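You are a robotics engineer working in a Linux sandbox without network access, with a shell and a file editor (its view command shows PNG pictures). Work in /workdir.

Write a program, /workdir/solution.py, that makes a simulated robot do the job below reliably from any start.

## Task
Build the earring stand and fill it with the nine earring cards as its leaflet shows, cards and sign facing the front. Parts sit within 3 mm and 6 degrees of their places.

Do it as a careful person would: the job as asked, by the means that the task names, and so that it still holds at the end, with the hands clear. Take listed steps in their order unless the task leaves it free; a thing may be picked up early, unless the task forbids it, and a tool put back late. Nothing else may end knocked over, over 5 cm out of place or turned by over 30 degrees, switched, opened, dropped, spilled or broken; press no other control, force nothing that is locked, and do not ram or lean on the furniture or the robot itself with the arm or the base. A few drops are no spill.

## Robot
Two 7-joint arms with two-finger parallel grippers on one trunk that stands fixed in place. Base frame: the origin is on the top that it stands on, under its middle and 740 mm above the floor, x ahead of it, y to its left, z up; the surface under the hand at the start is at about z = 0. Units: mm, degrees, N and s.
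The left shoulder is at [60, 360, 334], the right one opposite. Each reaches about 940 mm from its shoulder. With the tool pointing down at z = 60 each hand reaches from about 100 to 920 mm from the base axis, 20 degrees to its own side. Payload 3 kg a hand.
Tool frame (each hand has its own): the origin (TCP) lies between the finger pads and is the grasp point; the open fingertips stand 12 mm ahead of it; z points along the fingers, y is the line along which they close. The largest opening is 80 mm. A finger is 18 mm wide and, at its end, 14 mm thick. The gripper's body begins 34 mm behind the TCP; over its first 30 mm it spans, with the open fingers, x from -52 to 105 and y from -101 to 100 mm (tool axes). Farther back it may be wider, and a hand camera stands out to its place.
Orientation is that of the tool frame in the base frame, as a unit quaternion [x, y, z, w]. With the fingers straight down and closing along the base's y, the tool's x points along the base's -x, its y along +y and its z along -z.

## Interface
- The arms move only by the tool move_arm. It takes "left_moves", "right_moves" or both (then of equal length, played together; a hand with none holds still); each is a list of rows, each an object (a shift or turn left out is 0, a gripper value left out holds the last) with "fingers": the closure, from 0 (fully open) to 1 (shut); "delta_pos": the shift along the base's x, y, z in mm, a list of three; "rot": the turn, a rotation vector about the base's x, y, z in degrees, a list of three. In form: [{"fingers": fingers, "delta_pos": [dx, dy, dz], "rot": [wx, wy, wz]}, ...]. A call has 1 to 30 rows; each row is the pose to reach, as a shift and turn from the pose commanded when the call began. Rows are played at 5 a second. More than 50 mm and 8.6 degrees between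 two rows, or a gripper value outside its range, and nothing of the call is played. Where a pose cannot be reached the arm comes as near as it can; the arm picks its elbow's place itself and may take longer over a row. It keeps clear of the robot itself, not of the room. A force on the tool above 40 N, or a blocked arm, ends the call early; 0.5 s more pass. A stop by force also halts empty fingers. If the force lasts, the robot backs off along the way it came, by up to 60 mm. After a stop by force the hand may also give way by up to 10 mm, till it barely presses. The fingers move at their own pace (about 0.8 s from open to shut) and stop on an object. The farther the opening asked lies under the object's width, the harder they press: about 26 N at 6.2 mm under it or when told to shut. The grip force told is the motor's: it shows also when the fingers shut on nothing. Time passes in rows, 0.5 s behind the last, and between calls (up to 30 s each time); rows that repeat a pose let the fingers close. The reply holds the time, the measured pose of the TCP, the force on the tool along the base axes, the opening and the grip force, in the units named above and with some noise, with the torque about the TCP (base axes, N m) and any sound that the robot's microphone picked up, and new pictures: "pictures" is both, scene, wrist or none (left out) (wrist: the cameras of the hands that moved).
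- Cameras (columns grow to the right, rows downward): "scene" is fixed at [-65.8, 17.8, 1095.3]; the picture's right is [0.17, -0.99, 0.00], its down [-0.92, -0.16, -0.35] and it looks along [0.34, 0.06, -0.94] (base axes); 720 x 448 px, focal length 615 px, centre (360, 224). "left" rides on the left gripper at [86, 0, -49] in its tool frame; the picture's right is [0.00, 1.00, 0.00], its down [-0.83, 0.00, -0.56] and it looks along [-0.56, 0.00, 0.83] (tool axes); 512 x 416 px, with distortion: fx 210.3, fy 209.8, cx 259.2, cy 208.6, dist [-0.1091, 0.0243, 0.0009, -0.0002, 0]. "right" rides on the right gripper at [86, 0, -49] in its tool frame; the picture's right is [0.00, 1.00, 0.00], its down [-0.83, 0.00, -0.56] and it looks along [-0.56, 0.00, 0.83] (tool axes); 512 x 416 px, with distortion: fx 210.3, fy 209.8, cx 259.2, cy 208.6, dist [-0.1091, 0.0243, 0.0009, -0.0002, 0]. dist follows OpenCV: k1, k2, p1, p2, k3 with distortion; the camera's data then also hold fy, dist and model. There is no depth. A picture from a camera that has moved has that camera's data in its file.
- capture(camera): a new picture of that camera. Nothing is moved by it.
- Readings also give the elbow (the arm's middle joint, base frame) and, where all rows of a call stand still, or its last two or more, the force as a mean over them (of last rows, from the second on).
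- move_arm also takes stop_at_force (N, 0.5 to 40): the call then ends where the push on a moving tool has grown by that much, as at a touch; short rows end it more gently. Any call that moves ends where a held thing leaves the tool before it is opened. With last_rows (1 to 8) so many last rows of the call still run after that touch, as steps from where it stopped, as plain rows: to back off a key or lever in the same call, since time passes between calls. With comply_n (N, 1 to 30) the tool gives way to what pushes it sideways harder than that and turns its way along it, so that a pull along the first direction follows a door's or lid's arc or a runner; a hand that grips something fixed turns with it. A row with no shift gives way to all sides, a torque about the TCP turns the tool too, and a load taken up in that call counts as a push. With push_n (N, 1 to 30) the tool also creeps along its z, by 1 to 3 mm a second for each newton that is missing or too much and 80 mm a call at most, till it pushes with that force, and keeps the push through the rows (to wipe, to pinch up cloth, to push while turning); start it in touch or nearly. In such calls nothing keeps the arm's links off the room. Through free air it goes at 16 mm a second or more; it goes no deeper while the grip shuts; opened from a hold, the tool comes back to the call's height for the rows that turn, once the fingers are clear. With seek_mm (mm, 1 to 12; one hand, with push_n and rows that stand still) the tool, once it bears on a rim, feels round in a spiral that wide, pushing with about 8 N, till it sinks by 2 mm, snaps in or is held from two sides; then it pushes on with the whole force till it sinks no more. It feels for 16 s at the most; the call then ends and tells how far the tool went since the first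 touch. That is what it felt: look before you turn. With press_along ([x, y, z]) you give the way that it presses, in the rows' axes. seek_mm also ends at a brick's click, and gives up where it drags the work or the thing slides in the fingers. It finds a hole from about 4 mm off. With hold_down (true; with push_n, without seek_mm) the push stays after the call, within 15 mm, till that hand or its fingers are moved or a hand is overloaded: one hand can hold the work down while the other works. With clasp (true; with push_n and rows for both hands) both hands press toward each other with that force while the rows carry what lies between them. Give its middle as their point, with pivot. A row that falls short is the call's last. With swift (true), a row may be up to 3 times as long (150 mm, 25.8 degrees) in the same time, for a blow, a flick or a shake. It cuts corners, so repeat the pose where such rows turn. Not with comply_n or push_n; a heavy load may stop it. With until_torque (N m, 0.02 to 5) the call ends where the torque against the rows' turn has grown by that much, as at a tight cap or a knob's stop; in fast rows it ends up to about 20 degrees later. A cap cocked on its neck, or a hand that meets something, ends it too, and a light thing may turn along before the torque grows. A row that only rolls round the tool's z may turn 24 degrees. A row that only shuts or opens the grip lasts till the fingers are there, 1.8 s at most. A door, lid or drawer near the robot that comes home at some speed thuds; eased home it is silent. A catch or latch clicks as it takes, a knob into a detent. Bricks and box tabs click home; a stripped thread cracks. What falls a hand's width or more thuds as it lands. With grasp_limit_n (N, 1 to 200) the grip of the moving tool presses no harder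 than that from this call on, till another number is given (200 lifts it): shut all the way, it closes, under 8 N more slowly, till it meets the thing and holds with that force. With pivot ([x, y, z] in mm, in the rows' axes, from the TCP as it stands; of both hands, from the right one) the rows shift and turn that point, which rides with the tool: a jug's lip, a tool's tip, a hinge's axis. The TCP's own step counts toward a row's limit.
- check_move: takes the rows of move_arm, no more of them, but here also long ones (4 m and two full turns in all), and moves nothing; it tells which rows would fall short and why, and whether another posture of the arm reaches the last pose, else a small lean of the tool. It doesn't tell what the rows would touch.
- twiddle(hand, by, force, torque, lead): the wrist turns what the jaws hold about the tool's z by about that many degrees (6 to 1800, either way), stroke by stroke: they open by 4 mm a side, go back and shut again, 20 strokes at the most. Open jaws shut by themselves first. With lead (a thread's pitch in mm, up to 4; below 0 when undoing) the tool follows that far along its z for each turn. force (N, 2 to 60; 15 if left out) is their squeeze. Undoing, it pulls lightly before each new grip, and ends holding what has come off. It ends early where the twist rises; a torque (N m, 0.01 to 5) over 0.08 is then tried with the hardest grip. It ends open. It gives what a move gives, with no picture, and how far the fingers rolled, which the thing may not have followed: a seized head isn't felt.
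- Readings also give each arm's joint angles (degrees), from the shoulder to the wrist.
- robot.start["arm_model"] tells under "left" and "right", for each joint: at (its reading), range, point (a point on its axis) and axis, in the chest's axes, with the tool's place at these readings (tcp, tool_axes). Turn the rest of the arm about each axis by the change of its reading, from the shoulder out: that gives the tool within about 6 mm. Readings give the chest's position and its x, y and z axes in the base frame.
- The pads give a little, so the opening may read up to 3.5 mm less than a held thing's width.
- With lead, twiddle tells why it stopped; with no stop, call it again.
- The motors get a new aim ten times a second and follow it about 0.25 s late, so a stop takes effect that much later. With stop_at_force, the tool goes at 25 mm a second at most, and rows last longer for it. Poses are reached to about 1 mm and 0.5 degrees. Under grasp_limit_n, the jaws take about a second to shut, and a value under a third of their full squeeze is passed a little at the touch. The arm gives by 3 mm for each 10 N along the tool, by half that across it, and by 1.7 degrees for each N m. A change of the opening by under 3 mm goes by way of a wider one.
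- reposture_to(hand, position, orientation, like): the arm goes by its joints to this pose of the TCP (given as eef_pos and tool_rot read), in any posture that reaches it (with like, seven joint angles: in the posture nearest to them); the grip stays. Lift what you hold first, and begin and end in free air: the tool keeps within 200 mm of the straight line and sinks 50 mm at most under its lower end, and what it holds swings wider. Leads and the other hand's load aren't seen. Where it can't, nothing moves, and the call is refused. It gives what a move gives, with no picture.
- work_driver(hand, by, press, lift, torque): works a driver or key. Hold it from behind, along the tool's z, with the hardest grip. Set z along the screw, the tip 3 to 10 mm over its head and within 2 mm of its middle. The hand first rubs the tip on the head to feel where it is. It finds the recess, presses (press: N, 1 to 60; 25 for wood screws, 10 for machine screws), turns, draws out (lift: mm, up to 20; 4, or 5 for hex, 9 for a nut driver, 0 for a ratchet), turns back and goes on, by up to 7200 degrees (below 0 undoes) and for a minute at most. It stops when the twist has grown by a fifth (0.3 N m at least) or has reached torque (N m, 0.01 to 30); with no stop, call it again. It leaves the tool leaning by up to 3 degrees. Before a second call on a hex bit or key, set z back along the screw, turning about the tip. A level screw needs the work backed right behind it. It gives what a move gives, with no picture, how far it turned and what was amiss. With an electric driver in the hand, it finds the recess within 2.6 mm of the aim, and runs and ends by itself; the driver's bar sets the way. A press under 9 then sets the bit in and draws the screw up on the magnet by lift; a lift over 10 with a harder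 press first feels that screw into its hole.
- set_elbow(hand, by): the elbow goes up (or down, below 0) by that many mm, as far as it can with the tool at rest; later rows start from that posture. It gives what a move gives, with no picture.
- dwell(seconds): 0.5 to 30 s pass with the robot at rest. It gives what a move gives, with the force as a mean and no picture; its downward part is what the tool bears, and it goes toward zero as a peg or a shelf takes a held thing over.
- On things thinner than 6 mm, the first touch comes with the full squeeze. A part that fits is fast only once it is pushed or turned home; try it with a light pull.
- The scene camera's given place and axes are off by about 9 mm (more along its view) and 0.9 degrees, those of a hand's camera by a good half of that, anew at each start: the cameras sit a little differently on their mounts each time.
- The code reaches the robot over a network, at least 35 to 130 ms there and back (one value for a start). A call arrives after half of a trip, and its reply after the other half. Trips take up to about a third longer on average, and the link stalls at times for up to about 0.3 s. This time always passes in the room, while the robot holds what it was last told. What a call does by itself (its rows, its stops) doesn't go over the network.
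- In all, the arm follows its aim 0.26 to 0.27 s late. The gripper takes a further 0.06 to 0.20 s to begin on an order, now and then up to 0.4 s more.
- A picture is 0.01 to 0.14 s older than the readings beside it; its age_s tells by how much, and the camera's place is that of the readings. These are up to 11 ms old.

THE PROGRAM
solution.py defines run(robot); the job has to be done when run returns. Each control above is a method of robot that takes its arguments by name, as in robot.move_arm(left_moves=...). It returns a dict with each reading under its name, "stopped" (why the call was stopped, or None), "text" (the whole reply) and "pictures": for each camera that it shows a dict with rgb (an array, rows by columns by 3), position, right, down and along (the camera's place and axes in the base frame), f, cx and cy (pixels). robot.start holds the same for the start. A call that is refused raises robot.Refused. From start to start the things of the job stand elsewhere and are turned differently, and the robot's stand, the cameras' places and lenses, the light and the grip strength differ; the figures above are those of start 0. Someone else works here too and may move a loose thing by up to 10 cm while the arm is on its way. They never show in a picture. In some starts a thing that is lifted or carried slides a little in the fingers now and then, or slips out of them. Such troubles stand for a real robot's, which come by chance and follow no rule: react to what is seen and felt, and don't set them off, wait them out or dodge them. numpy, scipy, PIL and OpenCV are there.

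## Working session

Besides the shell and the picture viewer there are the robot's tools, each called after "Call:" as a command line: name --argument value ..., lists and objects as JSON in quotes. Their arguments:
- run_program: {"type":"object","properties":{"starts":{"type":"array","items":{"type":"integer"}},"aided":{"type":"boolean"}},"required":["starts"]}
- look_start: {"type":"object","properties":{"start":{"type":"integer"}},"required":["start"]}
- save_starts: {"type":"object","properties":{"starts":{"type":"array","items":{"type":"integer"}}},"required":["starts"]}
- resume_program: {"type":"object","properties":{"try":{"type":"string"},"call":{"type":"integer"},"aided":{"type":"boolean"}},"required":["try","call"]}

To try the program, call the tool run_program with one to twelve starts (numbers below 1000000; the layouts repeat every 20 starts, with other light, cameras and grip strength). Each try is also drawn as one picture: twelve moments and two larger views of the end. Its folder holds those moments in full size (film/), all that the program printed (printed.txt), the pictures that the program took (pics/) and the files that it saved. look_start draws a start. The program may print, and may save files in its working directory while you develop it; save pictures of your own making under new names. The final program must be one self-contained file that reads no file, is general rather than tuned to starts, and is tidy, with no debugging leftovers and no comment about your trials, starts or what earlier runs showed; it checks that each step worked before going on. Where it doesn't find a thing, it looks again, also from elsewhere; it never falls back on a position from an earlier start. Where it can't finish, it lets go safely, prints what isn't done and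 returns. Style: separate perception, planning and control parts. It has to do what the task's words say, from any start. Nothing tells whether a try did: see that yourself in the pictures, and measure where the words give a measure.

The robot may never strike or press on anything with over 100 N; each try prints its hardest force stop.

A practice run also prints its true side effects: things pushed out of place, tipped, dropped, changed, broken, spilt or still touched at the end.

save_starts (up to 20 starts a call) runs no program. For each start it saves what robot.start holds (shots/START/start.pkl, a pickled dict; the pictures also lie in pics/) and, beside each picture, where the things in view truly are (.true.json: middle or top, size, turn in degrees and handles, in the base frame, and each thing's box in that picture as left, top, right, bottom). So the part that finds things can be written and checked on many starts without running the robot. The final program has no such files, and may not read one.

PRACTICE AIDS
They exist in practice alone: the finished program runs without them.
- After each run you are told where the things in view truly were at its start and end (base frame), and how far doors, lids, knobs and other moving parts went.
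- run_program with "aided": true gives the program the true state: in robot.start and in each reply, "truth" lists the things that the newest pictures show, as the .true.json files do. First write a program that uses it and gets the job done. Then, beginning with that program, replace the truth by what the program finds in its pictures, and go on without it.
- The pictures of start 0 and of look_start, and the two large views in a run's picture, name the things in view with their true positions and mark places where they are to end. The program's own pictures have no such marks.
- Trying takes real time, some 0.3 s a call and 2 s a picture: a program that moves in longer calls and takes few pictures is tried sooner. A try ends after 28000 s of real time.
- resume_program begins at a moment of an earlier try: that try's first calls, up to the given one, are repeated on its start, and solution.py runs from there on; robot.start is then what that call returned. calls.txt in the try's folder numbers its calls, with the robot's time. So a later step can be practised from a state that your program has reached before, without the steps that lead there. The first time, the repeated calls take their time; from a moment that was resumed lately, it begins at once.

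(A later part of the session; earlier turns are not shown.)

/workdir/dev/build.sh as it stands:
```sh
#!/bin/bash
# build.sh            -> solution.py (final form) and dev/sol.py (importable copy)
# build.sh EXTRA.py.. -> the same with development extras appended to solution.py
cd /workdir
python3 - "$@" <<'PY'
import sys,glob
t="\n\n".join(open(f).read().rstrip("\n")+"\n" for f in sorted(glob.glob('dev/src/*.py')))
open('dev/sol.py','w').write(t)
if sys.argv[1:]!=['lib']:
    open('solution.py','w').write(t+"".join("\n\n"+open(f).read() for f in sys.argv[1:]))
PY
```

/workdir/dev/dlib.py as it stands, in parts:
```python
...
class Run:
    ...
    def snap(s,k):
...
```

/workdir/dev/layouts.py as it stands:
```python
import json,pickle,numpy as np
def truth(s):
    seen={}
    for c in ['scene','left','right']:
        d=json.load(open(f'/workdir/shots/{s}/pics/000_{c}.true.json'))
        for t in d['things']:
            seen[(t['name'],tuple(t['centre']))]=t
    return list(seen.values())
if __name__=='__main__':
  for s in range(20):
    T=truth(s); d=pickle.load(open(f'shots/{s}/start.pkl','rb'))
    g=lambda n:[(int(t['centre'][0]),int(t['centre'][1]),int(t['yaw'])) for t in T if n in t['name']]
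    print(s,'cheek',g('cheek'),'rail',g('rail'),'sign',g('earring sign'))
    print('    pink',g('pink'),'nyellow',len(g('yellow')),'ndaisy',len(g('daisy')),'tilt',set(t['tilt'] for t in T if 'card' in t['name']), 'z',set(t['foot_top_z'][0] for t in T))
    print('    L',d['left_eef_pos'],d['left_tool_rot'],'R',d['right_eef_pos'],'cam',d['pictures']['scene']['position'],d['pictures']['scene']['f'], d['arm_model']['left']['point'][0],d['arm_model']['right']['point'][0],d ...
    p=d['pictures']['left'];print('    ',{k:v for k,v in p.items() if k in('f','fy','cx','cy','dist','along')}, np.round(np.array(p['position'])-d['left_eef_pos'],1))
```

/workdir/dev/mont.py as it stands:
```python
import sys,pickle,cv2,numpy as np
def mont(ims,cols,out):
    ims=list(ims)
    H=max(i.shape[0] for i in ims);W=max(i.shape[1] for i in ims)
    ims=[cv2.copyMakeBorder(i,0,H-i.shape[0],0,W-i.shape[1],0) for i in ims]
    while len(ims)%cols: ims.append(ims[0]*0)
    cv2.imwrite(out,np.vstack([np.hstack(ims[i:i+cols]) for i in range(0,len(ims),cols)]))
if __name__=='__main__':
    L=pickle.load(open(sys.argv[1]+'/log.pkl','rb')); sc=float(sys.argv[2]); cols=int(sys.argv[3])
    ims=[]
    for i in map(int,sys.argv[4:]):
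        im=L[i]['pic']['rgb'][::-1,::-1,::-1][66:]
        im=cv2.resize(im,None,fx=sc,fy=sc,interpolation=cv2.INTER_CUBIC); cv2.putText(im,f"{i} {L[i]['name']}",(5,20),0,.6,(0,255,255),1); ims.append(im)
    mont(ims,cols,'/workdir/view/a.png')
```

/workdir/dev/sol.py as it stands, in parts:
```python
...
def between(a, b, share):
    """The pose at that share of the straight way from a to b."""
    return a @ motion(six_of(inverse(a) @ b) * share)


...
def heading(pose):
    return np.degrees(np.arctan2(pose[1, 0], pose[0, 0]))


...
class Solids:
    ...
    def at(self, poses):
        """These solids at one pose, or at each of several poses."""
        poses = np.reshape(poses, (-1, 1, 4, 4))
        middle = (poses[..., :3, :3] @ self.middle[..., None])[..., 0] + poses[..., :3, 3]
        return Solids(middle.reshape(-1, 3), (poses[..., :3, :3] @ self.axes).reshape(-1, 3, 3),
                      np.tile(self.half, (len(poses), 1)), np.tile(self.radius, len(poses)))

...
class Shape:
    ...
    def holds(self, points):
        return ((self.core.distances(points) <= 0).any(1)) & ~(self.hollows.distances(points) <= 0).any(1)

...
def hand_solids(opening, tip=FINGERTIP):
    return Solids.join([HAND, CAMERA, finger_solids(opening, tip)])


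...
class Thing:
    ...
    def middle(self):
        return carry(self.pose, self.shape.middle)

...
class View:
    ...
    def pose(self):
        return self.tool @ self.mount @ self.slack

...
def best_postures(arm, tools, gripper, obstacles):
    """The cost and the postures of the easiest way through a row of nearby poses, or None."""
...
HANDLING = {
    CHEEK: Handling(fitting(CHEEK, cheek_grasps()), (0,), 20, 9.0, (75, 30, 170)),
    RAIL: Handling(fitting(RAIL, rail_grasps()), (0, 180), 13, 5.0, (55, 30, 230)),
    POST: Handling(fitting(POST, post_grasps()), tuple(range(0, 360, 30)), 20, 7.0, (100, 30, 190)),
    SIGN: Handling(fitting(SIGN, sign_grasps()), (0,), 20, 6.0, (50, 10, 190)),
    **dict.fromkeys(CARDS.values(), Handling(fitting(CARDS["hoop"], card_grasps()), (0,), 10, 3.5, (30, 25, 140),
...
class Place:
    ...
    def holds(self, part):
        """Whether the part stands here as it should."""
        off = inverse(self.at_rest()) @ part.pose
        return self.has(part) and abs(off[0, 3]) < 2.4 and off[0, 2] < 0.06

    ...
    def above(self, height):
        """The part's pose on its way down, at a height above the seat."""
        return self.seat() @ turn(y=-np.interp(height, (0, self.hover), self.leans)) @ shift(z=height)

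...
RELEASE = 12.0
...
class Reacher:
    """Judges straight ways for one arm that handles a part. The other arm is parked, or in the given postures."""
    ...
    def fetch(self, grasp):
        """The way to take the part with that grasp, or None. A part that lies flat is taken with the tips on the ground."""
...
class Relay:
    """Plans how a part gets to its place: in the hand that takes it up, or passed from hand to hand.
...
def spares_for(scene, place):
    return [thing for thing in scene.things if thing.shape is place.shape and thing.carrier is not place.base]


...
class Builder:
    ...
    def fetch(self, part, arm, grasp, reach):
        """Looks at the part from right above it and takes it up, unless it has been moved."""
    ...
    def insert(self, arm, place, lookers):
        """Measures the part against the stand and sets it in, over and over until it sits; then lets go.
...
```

```bash
cd /workdir && cat dev/src/51_build.py dev/src/33_places.py
```

```text
# The fingers keep a part flat between them, but it may slide and turn in that plane. By its edges it may twist too.
HELD = (0.7, 0.2, 0.7, 0.4, 0.5, 0.4), (1, 0, 1, 0, 1, 0)
HELD_EDGEWISE = (1.2, 0.2, 0.7, 0.6, 1.2, 0.6), (1, 0, 1, 0.7, 1, 0.7)
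SHIFTS = ((0, 0), (0, 0), (1.5, 0), (-1.5, 0), (0, 2), (0, -2))
MOST_ACTIONS = 30


class Builder:
    """Fills the places of the stand in the leaflet's order. `touched` is the part that a hand was last at,
    until it has been seen at rest again."""

    def __init__(self, driver):
        self.driver, self.scene, self.survey = driver, driver.scene, Survey(driver)
        self.base, self.steps = None, leaflet_steps(None)
        self.touched = self.hold = self.examined = None
        self.failures, self.knocked = [], False

    def fetch(self, part, arm, grasp, reach):
        """Looks at the part from right above it and takes it up, unless it has been moved."""
        driver = self.driver
        driver.make_way_for(arm)
        driver.set_fingers(arm, min(arm.opening, grasp.opening))
        driver.go(arm, reach.postures[0])
        if not self.survey.is_in_place(part, [driver.clear_look(arm)]):
            return
        self.touched, tool = part, gripping_pose(part, grasp)
        hover = reach.tools[0] @ inverse(reach.tools[1]) @ tool
        by_the_tips = carry(inverse(tool), part.corners)[:, 2].min() > 4
        driver.set_fingers(arm, grasp.opening)
        try:
            for pose, pace in ((raised(tool, 28), 5), (backed_off(tool, -4 * by_the_tips), 2.5)):
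                if driver.glide(arm, pose, pace, guard=4) and (inverse(tool) @ arm.tool)[2, 3] < -2.5:
                    raise Knock(f"the fingers met something over the {part.name}")
            driver.grip(arm, part, grasp)
        finally:
            driver.glide(arm, hover)

    def measure_load(self, arm, views, anchors=()):
        """Finds how the part lies in the fingers. Returns how far it has slid or turned; infinity if it isn't made out."""
        part, thought = arm.load, arm.grip
        freedom = Freedom([part], arm.tool, *(HELD_EDGEWISE if arm.grasp.edgewise else HELD))
        if locate(freedom, views, self.scene.things, anchors, (0, 2, 6, 14, 14, 30)) < FOUND:
            return np.inf
        settle_flip(part, views, self.scene.things)
        arm.grip = inverse(arm.tool) @ part.pose
        return max(apart(inverse(thought), inverse(arm.grip)))

    def examine(self, arm, posture):
        """Shows the load's broad side to the other camera and measures it. Returns how far it has slid, and the views."""
        driver, partner, part = self.driver, self.scene.partner(arm), arm.load
        driver.make_way_for(arm)
        driver.go(arm, posture)
        lookers = [arm] + [partner] * driver.aim_camera(partner, face_sights(part), [part])
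        views = [driver.clear_look(looker) for looker in lookers]
        slid = self.measure_load(arm, views)
        if slid == np.inf:
            raise Trouble(f"the {part.name} can't be made out in the fingers")
        self.examined = self.hold
        return slid, views

    def hand_over(self, giver, grasp, give, take):
        driver, taker, part = self.driver, self.scene.partner(giver), giver.load
        slid, views = self.examine(giver, give.postures[1])
        if slid > 6:
            return
        driver.set_fingers(taker, grasp.opening)
        driver.go(taker, take.postures[0])
        if self.measure_load(giver, views[1:] + [driver.clear_look(looker) for looker in (taker, giver)]) > 6:
            raise Trouble(f"the {part.name} has shifted in the fingers")
        tool = part.pose @ grasp.pose
        driver.set_fingers(taker, grasp.opening)
        try:
            if any(driver.glide(taker, backed_off(tool, distance), 3, guard=3) for distance in (35, 0)):
                raise Trouble(f"the {taker.hand} hand met something on its way to the {part.name}")
            driver.grip(taker, part, grasp)
            driver.release(giver, part, backed_off(giver.aim, BACK_OFF))
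        finally:
            empty = taker if giver.load else giver
            driver.glide(empty, backed_off(empty.aim, BACK_OFF))

    def lower(self, arm, place, aside):
        """Lowers the part into its place, giving way to the chamfers that it meets. Tells whether it reaches its seat."""
        driver, push, part, tries = self.driver, HANDLING[place.shape].push, arm.load, 4
        first, *way = place.tools_in(arm)
        if driver.glide(arm, aside @ first, 4, push):
            return False
        for tool in way:
            while driver.glide(arm, aside @ tool, 1.5, push) and (arm.tool - tool)[2, 3] > 1.5 and not place.is_down(part):
                slope, tries = driver.feel_slope(arm), tries - 1
                strayed = length((arm.tool - aside @ tool)[:2, 3]) > 4
                if strayed or not tries or slope is not None and not slope.any():
                    return False
                if slope is not None:
                    aside = shift(*0.7 * slope) @ aside
                    driver.glide(arm, shift(*0.7 * slope) @ arm.aim)
        return place.is_down(part) and driver.feel_seat(arm)

    def insert(self, arm, place, lookers):
        """Measures the part against the stand and sets it in, over and over until it sits; then lets go.
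        Tells whether it got that far, which it doesn't if the stand or the part have shifted."""
        driver, part, hover, drift = self.driver, arm.load, arm.aim, np.zeros(2)
        for failed, aside in enumerate(SHIFTS):
            views = [driver.clear_look(looker) for looker in lookers]
            if not self.survey.is_in_place(self.base, views):
                return False
            for bearer in place.bearers:
                self.measure_seated(bearer.part, views, (0, 1))
            slid = self.measure_load(arm, views, self.scene.group(self.base))
            if 6 < slid < np.inf or (slid > 2.5 or failed > 1) and self.examined != self.hold:
                self.examine(arm, showing(arm))
                return False
            try:
                if self.lower(arm, place, shift(*aside - drift)):
                    driver.release(arm, part, hover)
                    driver.glide(arm, between(arm.aim, hover, 0.25))
                    return True
                drift = 0.6 * ((arm.tool - arm.aim) @ arm.grip)[:2, 3]
            finally:
                driver.glide(arm, hover, 4)
        raise Trouble(f"the {place.name} does not go in")

    def measure_seated(self, part, views, widenings=WIDER):
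        stand = [thing for thing in self.scene.group(self.base) if thing is not part]
        return locate(Freedom([part], part.pose, HANDLING[part.shape].play), views, self.scene.things, stand, widenings) > FOUND

    def accept(self, place):
        """Counts the place as filled if the part that was just seen at rest sits in it."""
        part, self.touched = self.touched, None
        if place.holds(part):
            place.part, part.carrier = part, self.base

    def check(self, place, views, widenings=WIDER):
        """Looks for the touched part in its place."""
        self.touched.pose = place.at_rest()
        if self.measure_seated(self.touched, views, widenings):
            settle_flip(self.touched, views, self.scene.things)
            if place.has(self.touched):
                self.accept(place)

    def watch(self, arm, place, way):
        """Brings the other hand's camera beside the place, clear of this hand's way. Returns the arms that see it."""
        postures = [nearest_posture(arm.chain, tool, arm.joints) for tool in way]
        partner, wishes = self.scene.partner(arm), (place.sights(*wish) for wish in ((1, 20), (1.5, 35)))
        watched = any(self.driver.aim_camera(partner, sights, [self.touched], postures) for sights in wishes)
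        return [arm] + [partner] * watched

    def deliver(self, arm, place, reach):
        driver = self.driver
        driver.make_way_for(arm)
        driver.go(arm, reach.postures[0])
        driver.glide(arm, reach.tools[-2], 5, HANDLING[place.shape].push)
        lookers = self.watch(arm, place, reach.tools + place.tools_in(arm))
        if self.insert(arm, place, lookers):
            self.check(place, [driver.clear_look(looker) for looker in lookers])

    def come_with_shut_fingers(self, part, arm, reach):
        self.touched, self.hold = part, (part, arm, None)
        self.failures.append(self.hold)
        self.driver.make_way_for(arm)
        self.driver.set_fingers(arm, 0)
        self.driver.go(arm, reach.postures[0])

    def drag(self, part, arm, reach):
        """Sets the fingertips on a lying part and slides it along."""
        driver, (_, start, *_, end, _) = self.driver, reach.tools
        self.come_with_shut_fingers(part, arm, reach)
        try:
            if not driver.glide(arm, backed_off(start, -10), 2, guard=2) or apart(arm.tool, start)[0] > 10:
                raise Trouble(f"the fingers did not come down on the {part.name}")
            driver.wipe(arm, (end - start)[:3, 3], 3)
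            part.pose = end @ inverse(start) @ laid_flat(part)
        finally:
            driver.glide(arm, backed_off(arm.aim, 40), 4)

    def straighten(self, place, part, arm, reach):
        """Nudges a part that leans the wrong way in its place."""
        driver = self.driver
        self.come_with_shut_fingers(part, arm, reach)
        lookers = self.watch(arm, place, reach.tools)
        if not self.survey.is_in_place(self.base, [driver.clear_look(looker) for looker in lookers]):
            return
        hover, beside, pushed = reach.tools
        driver.set_fingers(arm, 0)
        try:
            if driver.glide(arm, beside, 2, guard=3):
                raise Trouble(f"the fingers met something beside the {part.name}")
            driver.glide(arm, pushed, 0.8, guard=3)
            driver.glide(arm, beside, 3)
        finally:
            driver.glide(arm, hover, 4)
        self.check(place, [driver.clear_look(looker) for looker in lookers])

    def leaning_in(self, place):
        return next(filter(place.has, self.scene.things), None)

    def set_down(self, arm):
        """Lowers the load onto a free stretch of the table and lets go of it."""
        driver, part = self.driver, arm.load
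        driver.make_way_for(arm)
        for reach in itertools.islice(ways_down(self.scene, arm), 4):
            if driver.travel(arm, reach.postures[0]):
                driver.glide(arm, shift(z=-15) @ reach.tools[1], 3, guard=3)
                driver.release(arm, part, reach.tools[0])
                driver.glide(arm, reach.tools[0])
                return
        raise Trouble(f"there is nowhere to set the {part.name} down")

    def advance(self, place):
        """Takes the next action that brings a part nearer to the place. Tells whether there is one."""
        if self.knocked:
            self.knocked = False
            self.survey.look_over(self.touched)
        elif arm := self.scene.loaded_arm():
            self.hold = arm.load, arm, arm.grasp
            relay = Relay(self.scene, arm.load, place, self.failures)
            hopeful = self.failures.count(self.hold) < 4
            if handover := hopeful and relay.handover(arm):
                self.hand_over(arm, *handover)
            elif hopeful and relay.failed and self.examined != self.hold:
                self.examine(arm, showing(arm))
            elif reach := hopeful and relay.delivery(arm):
                self.deliver(arm, place, reach)
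            else:
                self.set_down(arm)
        elif self.touched:
            self.survey.find_fallen(self.touched, [place.at_rest()])
            self.accept(place)
        elif (part := self.leaning_in(place)) and (nudge := Relay(self.scene, part, place, self.failures).nudge()):
            self.straighten(place, part, *nudge)
        elif option := next(fetches_for(self.scene, place, self.failures), None):
            self.hold = option[1][:3]
            self.fetch(*option[1])
        elif drag := next(drags_for(self.scene, place, self.failures), None):
            self.drag(*drag)
        else:
            return False
        return True

    def fill(self, place):
        """Works at the place until it is filled. A part that is in it and can't be made to lean otherwise is left so."""
        for _ in range(MOST_ACTIONS):
            try:
                if place.part or not self.advance(place):
                    break
            except Trouble as trouble:
                print(f"{place.name}: {trouble}")
                self.failures.append(self.hold)
                self.examined, self.knocked = None, isinstance(trouble, Knock)
        place.part = place.part or not self.touched and self.leaning_in(place)
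        if not place.part:
            raise Trouble(f"the {place.name} could not be set in")
        place.part.carrier = self.base

    def inspect(self):
        """Looks over the cards and the sign, which rest on all else, and sets right what no longer sits well.
        Tells whether nothing had to be touched."""
        places = [place for place in itertools.chain(*self.steps) if place.part and place.shape not in (CHEEK, RAIL, POST)]
        if not places:
            return True
        views = list(self.survey.looks_at(self.base.middle + 100 * Z, 300, ((35, 35), (-35, 35)), self.scene.things))
        self.survey.is_in_place(self.base, views)
        hold = self.hold
        for place in places:
            self.touched, place.part.carrier, place.part = place.part, None, None
            self.check(place, views, (0, 1, 3))
            self.fill(place)
        return self.hold is hold

    def run(self):
        self.base = self.survey.run()
        self.steps = leaflet_steps(self.base)
        for step in self.steps:
            for place in easiest_order(self.scene, step)[1]:
                self.fill(place)
            for _ in range(3):
                if self.inspect():
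                    break

    def wind_up(self):
        """Sets down what is still held, takes the hands clear and tells what isn't done."""
        with contextlib.suppress(Trouble):
            if arm := self.scene.loaded_arm():
                self.set_down(arm)
        for arm in self.scene.arms.values():
            with contextlib.suppress(Trouble):
                self.driver.make_way_for(arm)
        missing = [place.name for place in itertools.chain(*self.steps) if not place.part]
        print("Not done: " + ", ".join(missing) if missing else "The stand is built and filled.")


def run(robot):
    builder = Builder(Driver(robot))
    try:
        builder.run()
    except (Trouble, robot.Refused) as trouble:
        print(f"Stopping: {trouble}")
    finally:
        builder.wind_up()
HOVER = 20.0
LEAFLET_ROWS = (("hoop", "drop", "hoop"), ("daisy", "hoop", "daisy"), ("drop", "daisy", "drop"))
# From the top row down: how far the cards lean forward in the slot and above it, so that the hand misses the rows behind.
CARD_LEANS = ((2.0, 0.0), (4.0, -3.0), (7.0, 7.0))
SIGN_HEIGHT = 198.0


@dataclass(eq=False)
class Place:
    """A place for a part: for which shape, its pose in the base's frame, and the places that bear it."""
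    name: str
    shape: Shape
    base: Thing
    local: np.ndarray
    bearers: tuple = ()
    leans: tuple = (0.0, 0.0)
    part: Thing = None

    @property
    def hover(self):
        return HANDLING[self.shape].depth + HOVER

    def turn_of(self, part):
        """Of the turns that leave the part the same, the one that brings it nearest to the place's pose."""
        turns = [turn(z=yaw) for yaw in HANDLING[self.shape].yaws]
        return min(turns, key=lambda turned: apart(part.pose @ turned, self.base.pose @ self.local)[1])

    def seat(self):
        """Where the part's foot belongs, given how its bearers sit."""
        pose = self.base.pose @ self.local
        if self.bearers:
            tops = [carry(bearer.part.pose - self.base.pose @ bearer.local, bearer.shape.high * Z) for bearer in self.bearers]
            pose[:2, 3] += np.mean(tops, axis=0)[:2]
        return pose

    def at_rest(self):
        """How the part is to stand in the end: a card leans forward, and the sign has its posts upright."""
        if self.shape is SIGN:
            return self.base.pose @ self.local
        return self.seat() @ CARD_AT_REST if self.shape in CARDS.values() else self.seat()

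    def offset_of(self, part):
        return inverse(pose_of(self.at_rest()[:3, 3], self.base.pose[:3, :3])) @ part.pose @ self.turn_of(part)

    def has(self, part):
        """Whether the part stands here the right way round and all the way down. It may lean to the front or back."""
        off = self.offset_of(part)
        return (part.shape is self.shape and np.all(np.abs(off[:2, 3]) < (9, 3)) and off[0, 0] > 0.95 and off[2, 2] > 0.985
                and np.abs(carry(off, self.shape.corners[::2])[:, 2]).max() < 2.5)

    def holds(self, part):
        """Whether the part stands here as it should."""
        off = inverse(self.at_rest()) @ part.pose
        return self.has(part) and abs(off[0, 3]) < 2.4 and off[0, 2] < 0.06

    def is_down(self, part):
        return (inverse(self.seat()) @ part.pose)[2, 3] < HANDLING[self.shape].fall

    def above(self, height):
        """The part's pose on its way down, at a height above the seat."""
        return self.seat() @ turn(y=-np.interp(height, (0, self.hover), self.leans)) @ shift(z=height)

    def way_in(self):
        """The part's poses from just above the first touch to a little under its seat.
        A card goes in with one corner first, and that corner is led to the slot's end."""
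        depth = HANDLING[self.shape].depth
        if self.shape not in CARDS.values():
            return [self.above(depth + 4), self.above(-1.5)]
        tipped = turn_about(self.shape.low * Y, x=6)
        return [self.above(depth + 4) @ shift(y=3) @ tipped, self.above(depth - 3.5) @ shift(y=3) @ tipped,
                self.above(depth - 3.5) @ shift(y=-1.2) @ tipped, self.above(depth - 4) @ shift(y=-0.8), self.above(-1.5)]

    def tools_in(self, arm):
        """The same way for the tool that holds the part."""
        return [pose @ inverse(arm.grip @ self.turn_of(arm.load)) for pose in self.way_in()]

    def sights(self, farther, swing):
        """Wishes for a picture of the place with the part's foot over it, from either side."""
        azimuth, dip, distance = HANDLING[self.shape].sight
        foot = self.shape.corners[::2] * 0.85
        points = np.concatenate([carry(self.above(height), foot) for height in (self.hover - HOVER + 3, self.hover + 15)])
        return [Sight(points, heading(self.base.pose) + side * azimuth, dip, distance * farther, swing) for side in SIDES]


def leaflet_steps(base):
    """The places that each of the leaflet's steps fills."""
    words = {1: "left", 0: "middle", -1: "right"}
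    cheeks = [Place(f"{words[side]} cheek", CHEEK, base, shift(-8.3, 97 * side, 6)) for side in SIDES]
    rails = [Place(f"{level} rail", RAIL, base, shift(x - 8.2, 0, z - 7), tuple(cheeks))
             for level, (x, z) in zip(("bottom", "middle", "top"), STEPS)]
    rows = [[Place(f"{words[side]} card on the {rail.name}", CARDS[kind], base,
                   rail.local @ shift(0, CARD_PITCH * side, 9), (rail,), leans) for side, kind in zip(words, kinds)]
            for rail, kinds, leans in zip(rails[::-1], LEAFLET_ROWS, CARD_LEANS)]
    posts = [Place(f"{words[side]} post", POST, base, shift(70, 60 * side, 6)) for side in SIDES]
    return [cheeks, rails, *rows, posts, [Place("sign", SIGN, base, shift(70, 0, SIGN_HEIGHT), tuple(posts))]]
```

```bash
cd /workdir && dev/build.sh lib && grep -n "^==" runs/045_start102/dbg.txt | cut -c1-150 && dev/py - <<'E'
import sys; sys.path.insert(0,'dev')
from dlib import *
r=Run('45_102')
sc,places,place=r.snap(53)
print(place.name)
for i,t in enumerate(sc.things): print(i,t.name,t.middle.round(1),round(heading(t.pose)),t.carrier and t.carrier.name)
for p in places: print(p.name, p.part and sc.things.index(p.part))
for part in spares_for(sc,place):
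    R=Relay(sc,part,place)
    t=time.time(); H=list(R.holds()); print(part.name,len(H),time.time()-t)
    for c,(a,g) in H[:10]: print(round(c,1),a.hand,g.pose[:3,3],g.pose[:3,2].round(2), bool(R.reachers[a].fetch(g)))
E
```

```text
49:== left cheek call 103 t 156 snap 0
70:== right cheek call 169 t 273 snap 4
91:== inspect call 246 t 390 snap 8
92:== bottom rail call 246 t 390 snap 9
111:== middle rail call 287 t 462 snap 12
130:== top rail call 322 t 519 snap 15
149:== inspect call 355 t 574 snap 18
150:== left card on the top rail call 355 t 574 snap 19
173:== middle card on the top rail call 391 t 648 snap 23
195:== right card on the top rail call 430 t 711 snap 26
216:== inspect call 478 t 792 snap 29
227:== right card on the middle rail call 510 t 839 snap 30
253:== middle card on the middle rail call 588 t 963 snap 33
275:== left card on the middle rail call 637 t 1038 snap 37
297:== inspect call 674 t 1101 snap 40
317:== right card on the bottom rail call 697 t 1133 snap 41
383:== left card on the bottom rail call 859 t 1370 snap 47
440:== middle card on the bottom rail call 985 t 1568 snap 52
middle card on the bottom rail
0 base [329.2 430.9  13. ] 0 None
1 leaflet [ 667.3 -247.   104.3] 0 None
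2 leaflet [645.9 686.7 104.3] 4 None
3 parts block [244.  229.6  13. ] 4 None
4 cheek [321.7 333.5  65.7] 0 base
5 cheek [320.9 527.7  65.7] 0 base
6 post [318.3 256.6 112. ] 4 parts block
7 post [321.3 212.7 112. ] 4 parts block
8 card block [226.  705.    8.5] 14 None
9 hoop card [318.7 429.8 121.6] 0 base
10 drop card [271.5 370.3  86.7] 0 base
11 daisy card [318.  489.1 121.7] 0 base
12 hoop card [365.3 372.  154.7] 0 base
13 drop card [270.6 489.4  86.6] 0 base
14 daisy card [209.8 761.8  37.9] 14 card block
15 hoop card [364.7 489.4 154.8] 1 base
16 drop card [365.1 430.2 154.3] 0 base
17 daisy card [319.  371.5 121.3] 0 base
18 rail [321.9 430.3  88.4] 0 base
19 rail [273.7 429.9  54.4] 0 base
20 rail [368.3 430.7 122.3] 0 base
21 sign [380.7 717.1  18. ] -8 None
left cheek 5
right cheek 4
bottom rail 19
middle rail 18
top rail 20
left card on the top rail 15
middle card on the top rail 16
right card on the top rail 12
left card on the middle rail 11
middle card on the middle rail 9
right card on the middle rail 17
left card on the bottom rail 13
middle card on the bottom rail None
right card on the bottom rail 10
left post None
right post None
sign None
daisy card 0 0.30579304695129395
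```

```bash
cd /workdir && ls runs/045_start102 && cat runs/045_start102/printed.txt | tail -5 | cut -c1-300
```

```text
calls.txt
dbg.pkl
dbg.txt
film
film.png
pics
printed.txt
solution.py
Stopping: the middle card on the bottom rail could not be set in
Not done: middle card on the bottom rail, left post, right post, sign
```

```bash
cd /workdir && cat dev/src/30_kinematics.py dev/src/31_routes.py
```

```text
# ======================================================================================================
# Planning
# ======================================================================================================

UPPER_ARM = np.array([82.5, 0.0, 316.0])
FOREARM = np.array([-82.5, 0.0, 384.0])
WRIST_OFFSET = 88.0
TOOL_LENGTH = 207.0
# The arms keep out of postures that reach round the mast, lean far back or bend the hand back onto the forearm.
WORKING_RANGE = np.array([(-115, 115), (-60, 180), (-130, 130), (0, 180), (-125, 125), (-22, 180), (-360, 360)], float)
PARKED = np.array([0.0, -45, 0, 95, 0, 110, -30])
SHOWING = np.array([42.0, -15, 0, 105, 0, 90, 42])


def spin(axis, degrees):
    """Rotation matrices about y (axis 1) or z (axis 2)."""
    cos, sin = np.cos(np.radians(degrees)), np.sin(np.radians(degrees))
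    i, j = (axis + 1) % 3, (axis + 2) % 3
    matrices = np.zeros((len(degrees), 3, 3))
    matrices[:, axis, axis] = 1
    matrices[:, i, i], matrices[:, i, j], matrices[:, j, i], matrices[:, j, j] = cos, -sin, sin, cos
    return matrices


class Chain:
    """The kinematics of one arm, in terms of its joint readings."""

    def __init__(self, model, chest):
        self.shoulder = np.add(model["point"][0], chest)
        self.signs = np.array([np.sign(model["axis"][0][2]), 1.0] * 4)[:7]
        self.low, self.high = np.clip(np.transpose(model["range"]), *WORKING_RANGE.T)

    def frames(self, joints):
        q = np.reshape(joints, (-1, 7)) * self.signs
        first = spin(2, q[:, 0])
        upper = first @ spin(1, q[:, 1]) @ spin(2, q[:, 2])
        fore = upper @ spin(1, q[:, 3])
        last = fore @ spin(2, q[:, 4]) @ spin(1, q[:, 5])
        elbow = self.shoulder + upper @ UPPER_ARM
        wrist = elbow + fore @ FOREARM
        tool = np.tile(np.eye(4), (len(q), 1, 1))
        tool[:, :3, :3] = last @ spin(2, q[:, 6])
        tool[:, :3, 3] = wrist + last @ (-WRIST_OFFSET, 0, TOOL_LENGTH)
        return first, upper, fore, last, elbow, wrist, tool

    def tools(self, joints):
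        return self.frames(joints)[-1]

    def balls(self, joints):
        """Balls (x, y, z, radius) that fill the moving links, from the shoulder to the flange."""
        first, upper, fore, last, elbow, wrist, _ = self.frames(joints)
        aside = self.signs[0] * Y
        balls = [(self.shoulder + y * first @ aside + z * upper @ Z, 58) for y, z in
                 ((-76, 0), (-25, 0), (25, 0), (76, 0), (30, 65), (0, 125), (0, 180), (0, 240))]
        balls += [(elbow + upper @ ((-40, 0, -40) + 35 * aside), 55), (elbow + fore @ ((-40, 0, 40) - 35 * aside), 55)]
        balls += [(elbow + y * upper @ aside, 55) for y in (-58, 0, 58)]
        balls += [(wrist - last @ (12 * aside), 52), (wrist - last @ ((44, 0, 8) + 4 * aside), 55)]
        balls += [(wrist + y * last @ aside - z * fore @ Z, r) for y, z, r in
                  ((0, 305, 58), (0, 230, 58), (45, 180, 42), (78, 130, 32), (90, 75, 34), (82, 0, 52), (15, 0, 54))]
        balls += [(wrist + last @ (-WRIST_OFFSET, 0, z), r) for z, r in ((-35, 49), (15, 49), (70, 52))]
        return np.stack([np.c_[middle, np.full(len(middle), radius)] for middle, radius in balls], 1)

    def are_alike(self, joints, others):
        return length(np.diff(self.balls([joints, others]), axis=0)).max() < 40

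    def foot(self):
        """Balls that fill the column under the shoulder, with the room that the robot keeps round it."""
        return np.array([(*self.shoulder[:2], z, radius) for z, radius in ((15, 105), (75, 96), (115, 92), (220, 58), (270, 66))])

    def postures(self, tool):
        """All the postures that reach the pose, for a fine row of angles of the last joint."""
        q7 = np.arange(self.low[6], self.high[6], 2.0) * self.signs[6]
        last = tool[:3, :3] @ spin(2, -q7)
        reach = tool[:3, 3] - last @ (-WRIST_OFFSET, 0, TOOL_LENGTH) - self.shoulder
        a, b = np.linalg.norm(UPPER_ARM), np.linalg.norm(FOREARM)
        with np.errstate(invalid="ignore"):
            q4 = np.degrees(np.arccos((dot(reach, reach) - a * a - b * b) / (2 * a * b))
                            + np.arcsin(UPPER_ARM[0] / a) - np.arcsin(FOREARM[0] / b))
            in_fore = spin(1, -q4) @ UPPER_ARM + FOREARM
            in_last = np.einsum("nij,ni->nj", last, reach)
            swing = np.degrees(np.arccos(in_fore[:, 2] / np.hypot(in_last[:, 0], in_last[:, 2])))
        found = []
        for side in (1, -1):
            q6 = side * swing - np.degrees(np.arctan2(in_last[:, 0], in_last[:, 2]))
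            rolled = np.einsum("nij,nj->ni", spin(1, q6), in_last) * np.sign(in_fore[:, :1])
            q5 = -np.degrees(np.arctan2(rolled[:, 1], rolled[:, 0]))
            upper = last @ spin(1, -q6) @ spin(2, -q5) @ spin(1, -q4)
            for lean in (1, -1):
                q1 = np.degrees(np.arctan2(lean * upper[:, 1, 2], lean * upper[:, 0, 2]))
                q2 = lean * np.degrees(np.arccos(np.clip(upper[:, 2, 2], -1, 1)))
                q3 = np.degrees(np.arctan2(lean * upper[:, 2, 1], -lean * upper[:, 2, 0]))
                found.append(np.stack([q1, q2, q3, q4, q5, q6, q7], 1) * self.signs)
        found = np.concatenate(found)
        return found[np.all((found > self.low + 1) & (found < self.high - 1), axis=1)]

    def strain(self, joints):
        """How awkward postures are: near the joints' ends, stretched out, or with the elbow far back or aside."""
        room = np.minimum(joints - self.low, self.high - joints)
        room[:, 3] = np.minimum(room[:, 3], (joints[:, 3] - 35) / 4)
        return (4 * np.sum(np.maximum(1 - room / (20, 20, 20, 10, 20, 12, 20), 0) ** 2, axis=1)
                + (joints[:, 2] / 80) ** 2 + (joints[:, 4] / 90) ** 2 + ((joints[:, 6] + 45) / 300) ** 2)


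@dataclass(eq=False)
class Arm:
    """What is known of one arm. `aim` is the commanded pose, `grip` the pose of the load in the tool frame;
    `knocks` are the postures in which it has met something on its way."""
    hand: str
    chain: Chain
    mount: np.ndarray = field(default_factory=GIVEN_MOUNT.copy)
    tool: np.ndarray = None
    aim: np.ndarray = None
    joints: np.ndarray = None
    opening: float = WIDEST
    force: np.ndarray = None
    load: Thing = None
    grip: np.ndarray = None
    grasp: "Grasp" = None
    knocks: list = field(default_factory=list)

    @property
    def side(self):
        return np.sign(self.chain.shoulder[1])

    @property
    def held(self):
        """The grasp as the load now lies in it."""
        slid = max(apart(self.grasp.pose, inverse(self.grip))) > 2.5
        return replace(self.grasp, pose=inverse(self.grip)) if slid else self.grasp

    def gripper(self):
        """The hand and its load, in the tool frame."""
        load = [self.load.shape.solids.at(self.grip)] if self.load else []
        return Solids.join([hand_solids(self.opening)] + load)

    def solids(self, joints=None, margin=0.0):
        """The arm as it stands or in a given posture, with a margin round its links."""
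        tool = self.tool if joints is None else self.chain.tools(joints)
        links = np.r_[self.chain.foot(), self.chain.balls(self.joints if joints is None else joints)[0]]
        return Solids.join([Solids.balls(links).grown(margin), hand_solids(self.opening).at(tool)])


@dataclass
class Scene:
    arms: dict
    fixtures: Solids = None
    things: list = field(default_factory=list)

    def partner(self, arm):
        return self.arms[OTHER[arm.hand]]

    def loaded_arm(self):
        return next((arm for arm in self.arms.values() if arm.load), None)

    def group(self, thing):
        """The thing's carrier with all that it carries."""
        carrier = thing.carrier or thing
        return [carrier] + [other for other in self.things if other.carrier is carrier]

    def obstacles(self, arm, without=(), partner_postures=None):
        """What the arm has to keep clear of. The other arm counts as it stands, or in the given postures."""
        things = [thing for thing in self.things if thing is not arm.load and thing not in without]
        partner = [self.partner(arm).solids(joints, 8.0) for joints in partner_postures or [None]]
        return Solids.join([self.fixtures, solids_of(things), *partner])
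AMPLE = 30.0


def hand_room(gripper, tools, obstacles, enough=AMPLE):
    """The gap round the gripper at each of the poses."""
    return gripper.at(tools).gaps(obstacles, enough).reshape(len(tools), -1).min(1)


def link_gaps(chain, joints, gripper, obstacles):
    """For each posture the gaps of the arm's links to each obstacle, to each other and to the gripper."""
    balls, tools = chain.balls(joints), chain.tools(joints)
    outer = obstacles.distances(balls[..., :3].reshape(-1, 3)).reshape(*balls.shape[:2], -1) - balls[..., 3:]
    trunk = np.concatenate([np.tile(chain.foot(), (len(balls), 1, 1)), balls[:, :7] + (0, 0, 0, 14)], axis=1)
    wrist = balls[:, -7:, None]
    folded = length(wrist[..., :3] - trunk[:, None, :, :3]) - wrist[..., 3] - trunk[:, None, :, 3]
    local = (trunk[..., :3] - tools[:, None, :3, 3]) @ tools[:, :3, :3]
    own = gripper.distances(local.reshape(-1, 3)).reshape(*trunk.shape[:2], -1) - trunk[..., 3:]
    return np.c_[outer.min(1), folded.min((1, 2)) - 2, own.min(1) - 10]


def nearest_posture(chain, tool, joints):
    postures = chain.postures(tool)
    return postures[length(postures - joints).argmin()] if len(postures) else None


def best_postures(arm, tools, gripper, obstacles):
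    """The cost and the postures of the easiest way through a row of nearby poses, or None."""
    rows = [arm.chain.postures(tools[0])]
    for before, tool in zip(tools, tools[1:]):
        postures = arm.chain.postures(tool)
        if not len(postures) or not len(rows[0]):
            return None
        change = length(rows[-1][:, None] - postures)
        smooth = change.min(1) < 8 + np.dot(apart(before, tool), (0.5, 2.5))
        rows = [row[smooth] for row in rows + [postures[change.argmin(1)]]]
    if not len(rows[0]):
        return None
    cost = np.max([arm.chain.strain(row) for row in rows], axis=0) + length(rows[-1] - arm.joints) / 400
    order = np.argsort(cost)[::len(cost) // 24 + 1]
    room = np.min([link_gaps(arm.chain, row[order], gripper, obstacles) for row in rows], axis=(0, 2))
    cost = np.where(room > 4, cost[order] + 4 * np.maximum(1 - room / AMPLE, 0) ** 2, np.inf)
    return (cost.min(), [row[order[cost.argmin()]] for row in rows]) if np.isfinite(cost.min()) else None


def cost_of(option):
    return option[0]


def cheapest_first(options, work_out):
    """Takes (rough cost, option) in rising order and yields (cost, result) in rising order.
    work_out(option) gives (further cost, result) or None, and is put off as long as can be."""
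    ready = []
    for index, (rough, option) in enumerate(options):
        while ready and ready[0][0] <= rough + 0.5:
            yield heapq.heappop(ready)[::2]
        found = work_out(option)
        if found:
            heapq.heappush(ready, (rough + found[0], index, found[1]))
    yield from (entry[::2] for entry in sorted(ready))


class Router:
    """Finds a way for one arm to a goal, as a row of postures between which its joints turn evenly.
    `barred` are pairs of postures between which the robot has refused to move.
    It keeps away from the postures in which the arm has met something."""
    ROOMY, TIGHT = (24, 14), (13, 6)
    SWEEP = np.array([1.5, 1.5, 1.0, 1.0, 0.6, 0.6, 0.35])

    def __init__(self, scene, arm, goal, barred=()):
        self.chain, self.ends, self.barred = arm.chain, np.array([arm.joints, goal]), barred
        self.gripper, self.obstacles = arm.gripper(), scene.obstacles(arm)
        self.shunned = np.reshape([joints for joints in arm.knocks if np.abs(joints - arm.joints).max() > 8], (-1, 1, 7))
        self.end_gaps = [np.minimum(gaps, np.maximum(gaps.min(1, keepdims=True), 4)) for gaps in self.gaps(self.ends)]

    def gaps(self, joints):
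        """The gripper's and the links' gaps to each obstacle, for each posture."""
        hand = self.gripper.at(self.chain.tools(joints)).gaps(self.obstacles, AMPLE)
        return hand.reshape(len(joints), -1, hand.shape[1]).min(1), link_gaps(self.chain, joints, self.gripper, self.obstacles)

    def are_clear(self, joints, margins):
        """Which postures keep the margins. Near a tight end less will do, and next to nothing only
        toward those obstacles that are as close at that end."""
        gone = np.abs(joints[:, None] - self.ends).max(-1, keepdims=True)
        clear = [np.all(gaps > np.clip(end + 0.3 * gone - 4, np.minimum(end - 1, 3), margin).min(1), axis=1)
                 for gaps, end, margin in zip(self.gaps(joints), self.end_gaps, margins)]
        return np.all([*clear, *(np.abs(joints - self.shunned).max(-1) > 8)], axis=0)

    def free_share(self, a, b, margins):
        """How much of the way from a to b keeps the margins."""
        shares = np.linspace(0, 1, int(np.abs(b - a).max() / 2.5) + 3)
        near_ends = shares[1] * np.array([0.25, 0.55, 1.5])
        shares, free = np.sort(np.r_[shares, near_ends, 1 - near_ends]), 0
        for joints in filter(len, np.split(a + (b - a) * shares[1:, None], (6, 18))):
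            clear = self.are_clear(joints, margins)
            free += np.argmin([*clear, False])
            if not clear.all():
                break
        return shares[free]

    def is_barred(self, a, b):
        return any(np.abs(np.subtract(leg, pair)).max() < 0.1 * np.abs(leg[1] - leg[0]).max() + 1
                   for pair in self.barred for leg in itertools.pairwise([a, *self.split(a, b)]))

    def shortened(self, path, margins):
        """The path without those postures that can be left out. Its own legs count as free."""
        if len(path) < 3:
            return path
        skips = (k for k in range(len(path) - 1, 1, -1)
                 if not self.is_barred(path[0], path[k]) and self.free_share(path[0], path[k], margins) == 1)
        return path[:1] + self.shortened(path[next(skips, 1):], margins)

    def plain_path(self, margins):
        """A path that goes straight, or that lifts the tool at either end; or None."""
        lifted = [[nearest_posture(self.chain, shift(z=lift) @ self.chain.tools(end)[0], end) for lift in (0, 40, 100, 180)]
                  for end in self.ends]
        lifted = [[joints for joints in row if joints is not None and self.free_share(end, joints, margins) == 1]
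                  for end, row in zip(self.ends, lifted)]
        return next(([self.ends[0], a, b, self.ends[1]] for a, b in itertools.product(*lifted)
                     if not self.is_barred(a, b) and self.free_share(a, b, margins) == 1), None)

    def grow(self, tree, toward, margins):
        """Lengthens the nearest of the tree's paths toward a posture. Returns how much of the way was free."""
        path = tree[length((np.array([path[-1] for path in tree]) - toward) * self.SWEEP).argmin()]
        share = 0 if self.is_barred(path[-1], toward) else self.free_share(path[-1], toward, margins)
        if share == 1 or share * np.abs(toward - path[-1]).max() > 4:
            tree.append(path + [path[-1] + (toward - path[-1]) * (1 if share == 1 else 0.75 * share)])
        return share

    def winding_path(self, margins, trials):
        """Grows a tree of paths at random from either end until the two meet. Returns that path, or None."""
        random = np.random.default_rng(len(self.barred))
        trees = [[[end]] for end in self.ends]
        for one, other in itertools.islice(itertools.cycle((trees, trees[::-1])), trials):
            joints = random.normal(one[random.integers(len(one))][-1], random.choice((8, 20, 50)) / np.sqrt(self.SWEEP))
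            if (self.grow(one, np.clip(joints, self.chain.low + 8, self.chain.high - 8), margins)
                    and self.grow(other, one[-1][-1], margins) == 1):
                return trees[0][-1] + trees[1][-1][-2::-1]
        return None

    def route(self):
        for margins, trials in ((self.ROOMY, 400), (self.TIGHT, 1500)):
            if path := self.plain_path(margins) or self.winding_path(margins, trials):
                path = self.shortened(path, margins)
                return [joints for leg in itertools.pairwise(path) for joints in self.split(*leg)]
        return None

    def split(self, a, b):
        """Cuts a leg into pieces on which the tool tilts little and keeps near the straight line."""
        tools = self.chain.tools(np.linspace(a, b, 9))
        places, ups = tools[:, :3, 3], tools[:, 2, :3]
        bow = length(places - np.linspace(places[0], places[-1], 9)).max()
        if bow < 120 and (ups @ ups[0]).min() > 0.9 and places[:, 2].min() > min(places[0, 2], places[-1, 2]) - 30:
            return [b]
        return self.split(a, (a + b) / 2) + self.split((a + b) / 2, b)


@dataclass
class Sight:
    """A wish for a picture: of which points, along which compass direction and dip, and from how far.
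    `swing` tells how freely the direction may differ, `roll_cost` how firm the wish for the camera's roll is."""
    points: np.ndarray
    azimuth: float
    dip: float
    distance: float
    swing: float = 30.0
    roll: float = 180.0
    roll_cost: float = 0.3


def showing(arm):
    """The posture in which the arm shows its load to the other: the front, if it is open which way round it is."""
    turned_away = (arm.chain.tools(SHOWING)[0] @ arm.grip)[1, 0] * arm.side < 0
    return np.r_[SHOWING[:6], SHOWING[6] - 180] if turned_away and arm.load.open_flips else SHOWING


def face_sights(part):
    """Wishes for a picture of either broad side of a part in the air."""
    normal = part.pose[:3, part.shape.size.argmin()]
    return [Sight(carry(part.pose, part.shape.inner[:12]), np.degrees(np.arctan2(y, x)),
                  np.clip(np.degrees(np.arcsin(-z)), 20, 70), 110 + part.shape.size.max() / 2) for x, y, z in (normal, -normal)]


def viewpoints(scene, arm, sight, subjects, partner_postures):
    """Yields (cost, posture) for pictures that come near the wish. The subjects don't count as hiding the points."""
    obstacles, gripper = scene.obstacles(arm, (), partner_postures), arm.gripper()
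    cover = Solids.join([solids_of(thing for thing in scene.things if thing not in subjects), scene.partner(arm).solids()])
    points = np.reshape(sight.points, (-1, 3))
    rolls = {sight.roll + off: sight.roll_cost * abs(off) / 90 for off in range(-135, 181, 45)}
    to_tool = np.array([turn(y=90) @ turn(z=roll - 90) @ turn(x=-15) @ inverse(arm.mount) for roll in rolls])
    options = []
    for swung, dipped, farther in itertools.product(np.arange(-2, 2.1, 0.5), (-12, 0, 12, 24), (1, 1.3, 1.7)):
        eye = (shift(*points.mean(0)) @ turn(z=sight.azimuth + swung * sight.swing) @ turn(y=sight.dip + dipped)
               @ shift(-sight.distance * farther))
        cost = swung ** 2 + (dipped / 15) ** 2 + 4 * (farther - 1) + 8 * cover.hide(eye[:3, 3], points).mean()
        options += [(cost + extra, tool) for extra, tool in zip(rolls.values(), eye @ to_tool)]

    def work_out(tool):
        found = hand_room(gripper, [tool], obstacles)[0] > 18 and best_postures(arm, [tool], gripper, obstacles)
        return found and (found[0], found[1][0])

    return cheapest_first(sorted(options, key=cost_of), work_out)
```

```bash
cd /workdir && cat > dev/t37.py <<'E'
from dlib import *
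def why(sc,part,place,hand='left'):
    a=sc.arms[hand]; R=Reacher(sc,a,part)
    for g in HANDLING[part.shape].grasps:
        if abs(g.pose[2,1])>=.1: continue
        way=[place.above(place.hover)@g.pose,place.above(0)@g.pose]
        h=hand_solids(g.width+RELEASE)
        gaps=h.at([*way,between(*way,.5)]).gaps(R.obstacles,15).min(1).reshape(3,-1).min(0)
        body,f=gaps[:-6].min(),gaps[-6:].min()
        if body>-6 and f>-3:
            b=best_postures(a,way,h,R.obstacles)
            print(g.pose[:3,3],g.pose[:3,2].round(2),g.pose[:3,0].round(1),'body %.1f f %.1f'%(body,f),b and round(b[0],1))
if __name__=='__main__':
    sc,places,place=Run('45_102').snap(53)
    why(sc,sc.things[14],place)
E
dev/py dev/t37.py | grep -v None | head -40; dev/py dev/t37.py | wc -l
```

```text
[ 0.  0. 67.] [ 0.   -0.57 -0.82] [ 0.   0.8 -0.6] body -5.1 f 15.0 5.4
[ 0.  0. 67.] [ 0.   -0.57 -0.82] [ 0.  -0.8  0.6] body -5.1 f 15.0 5.5
65
```

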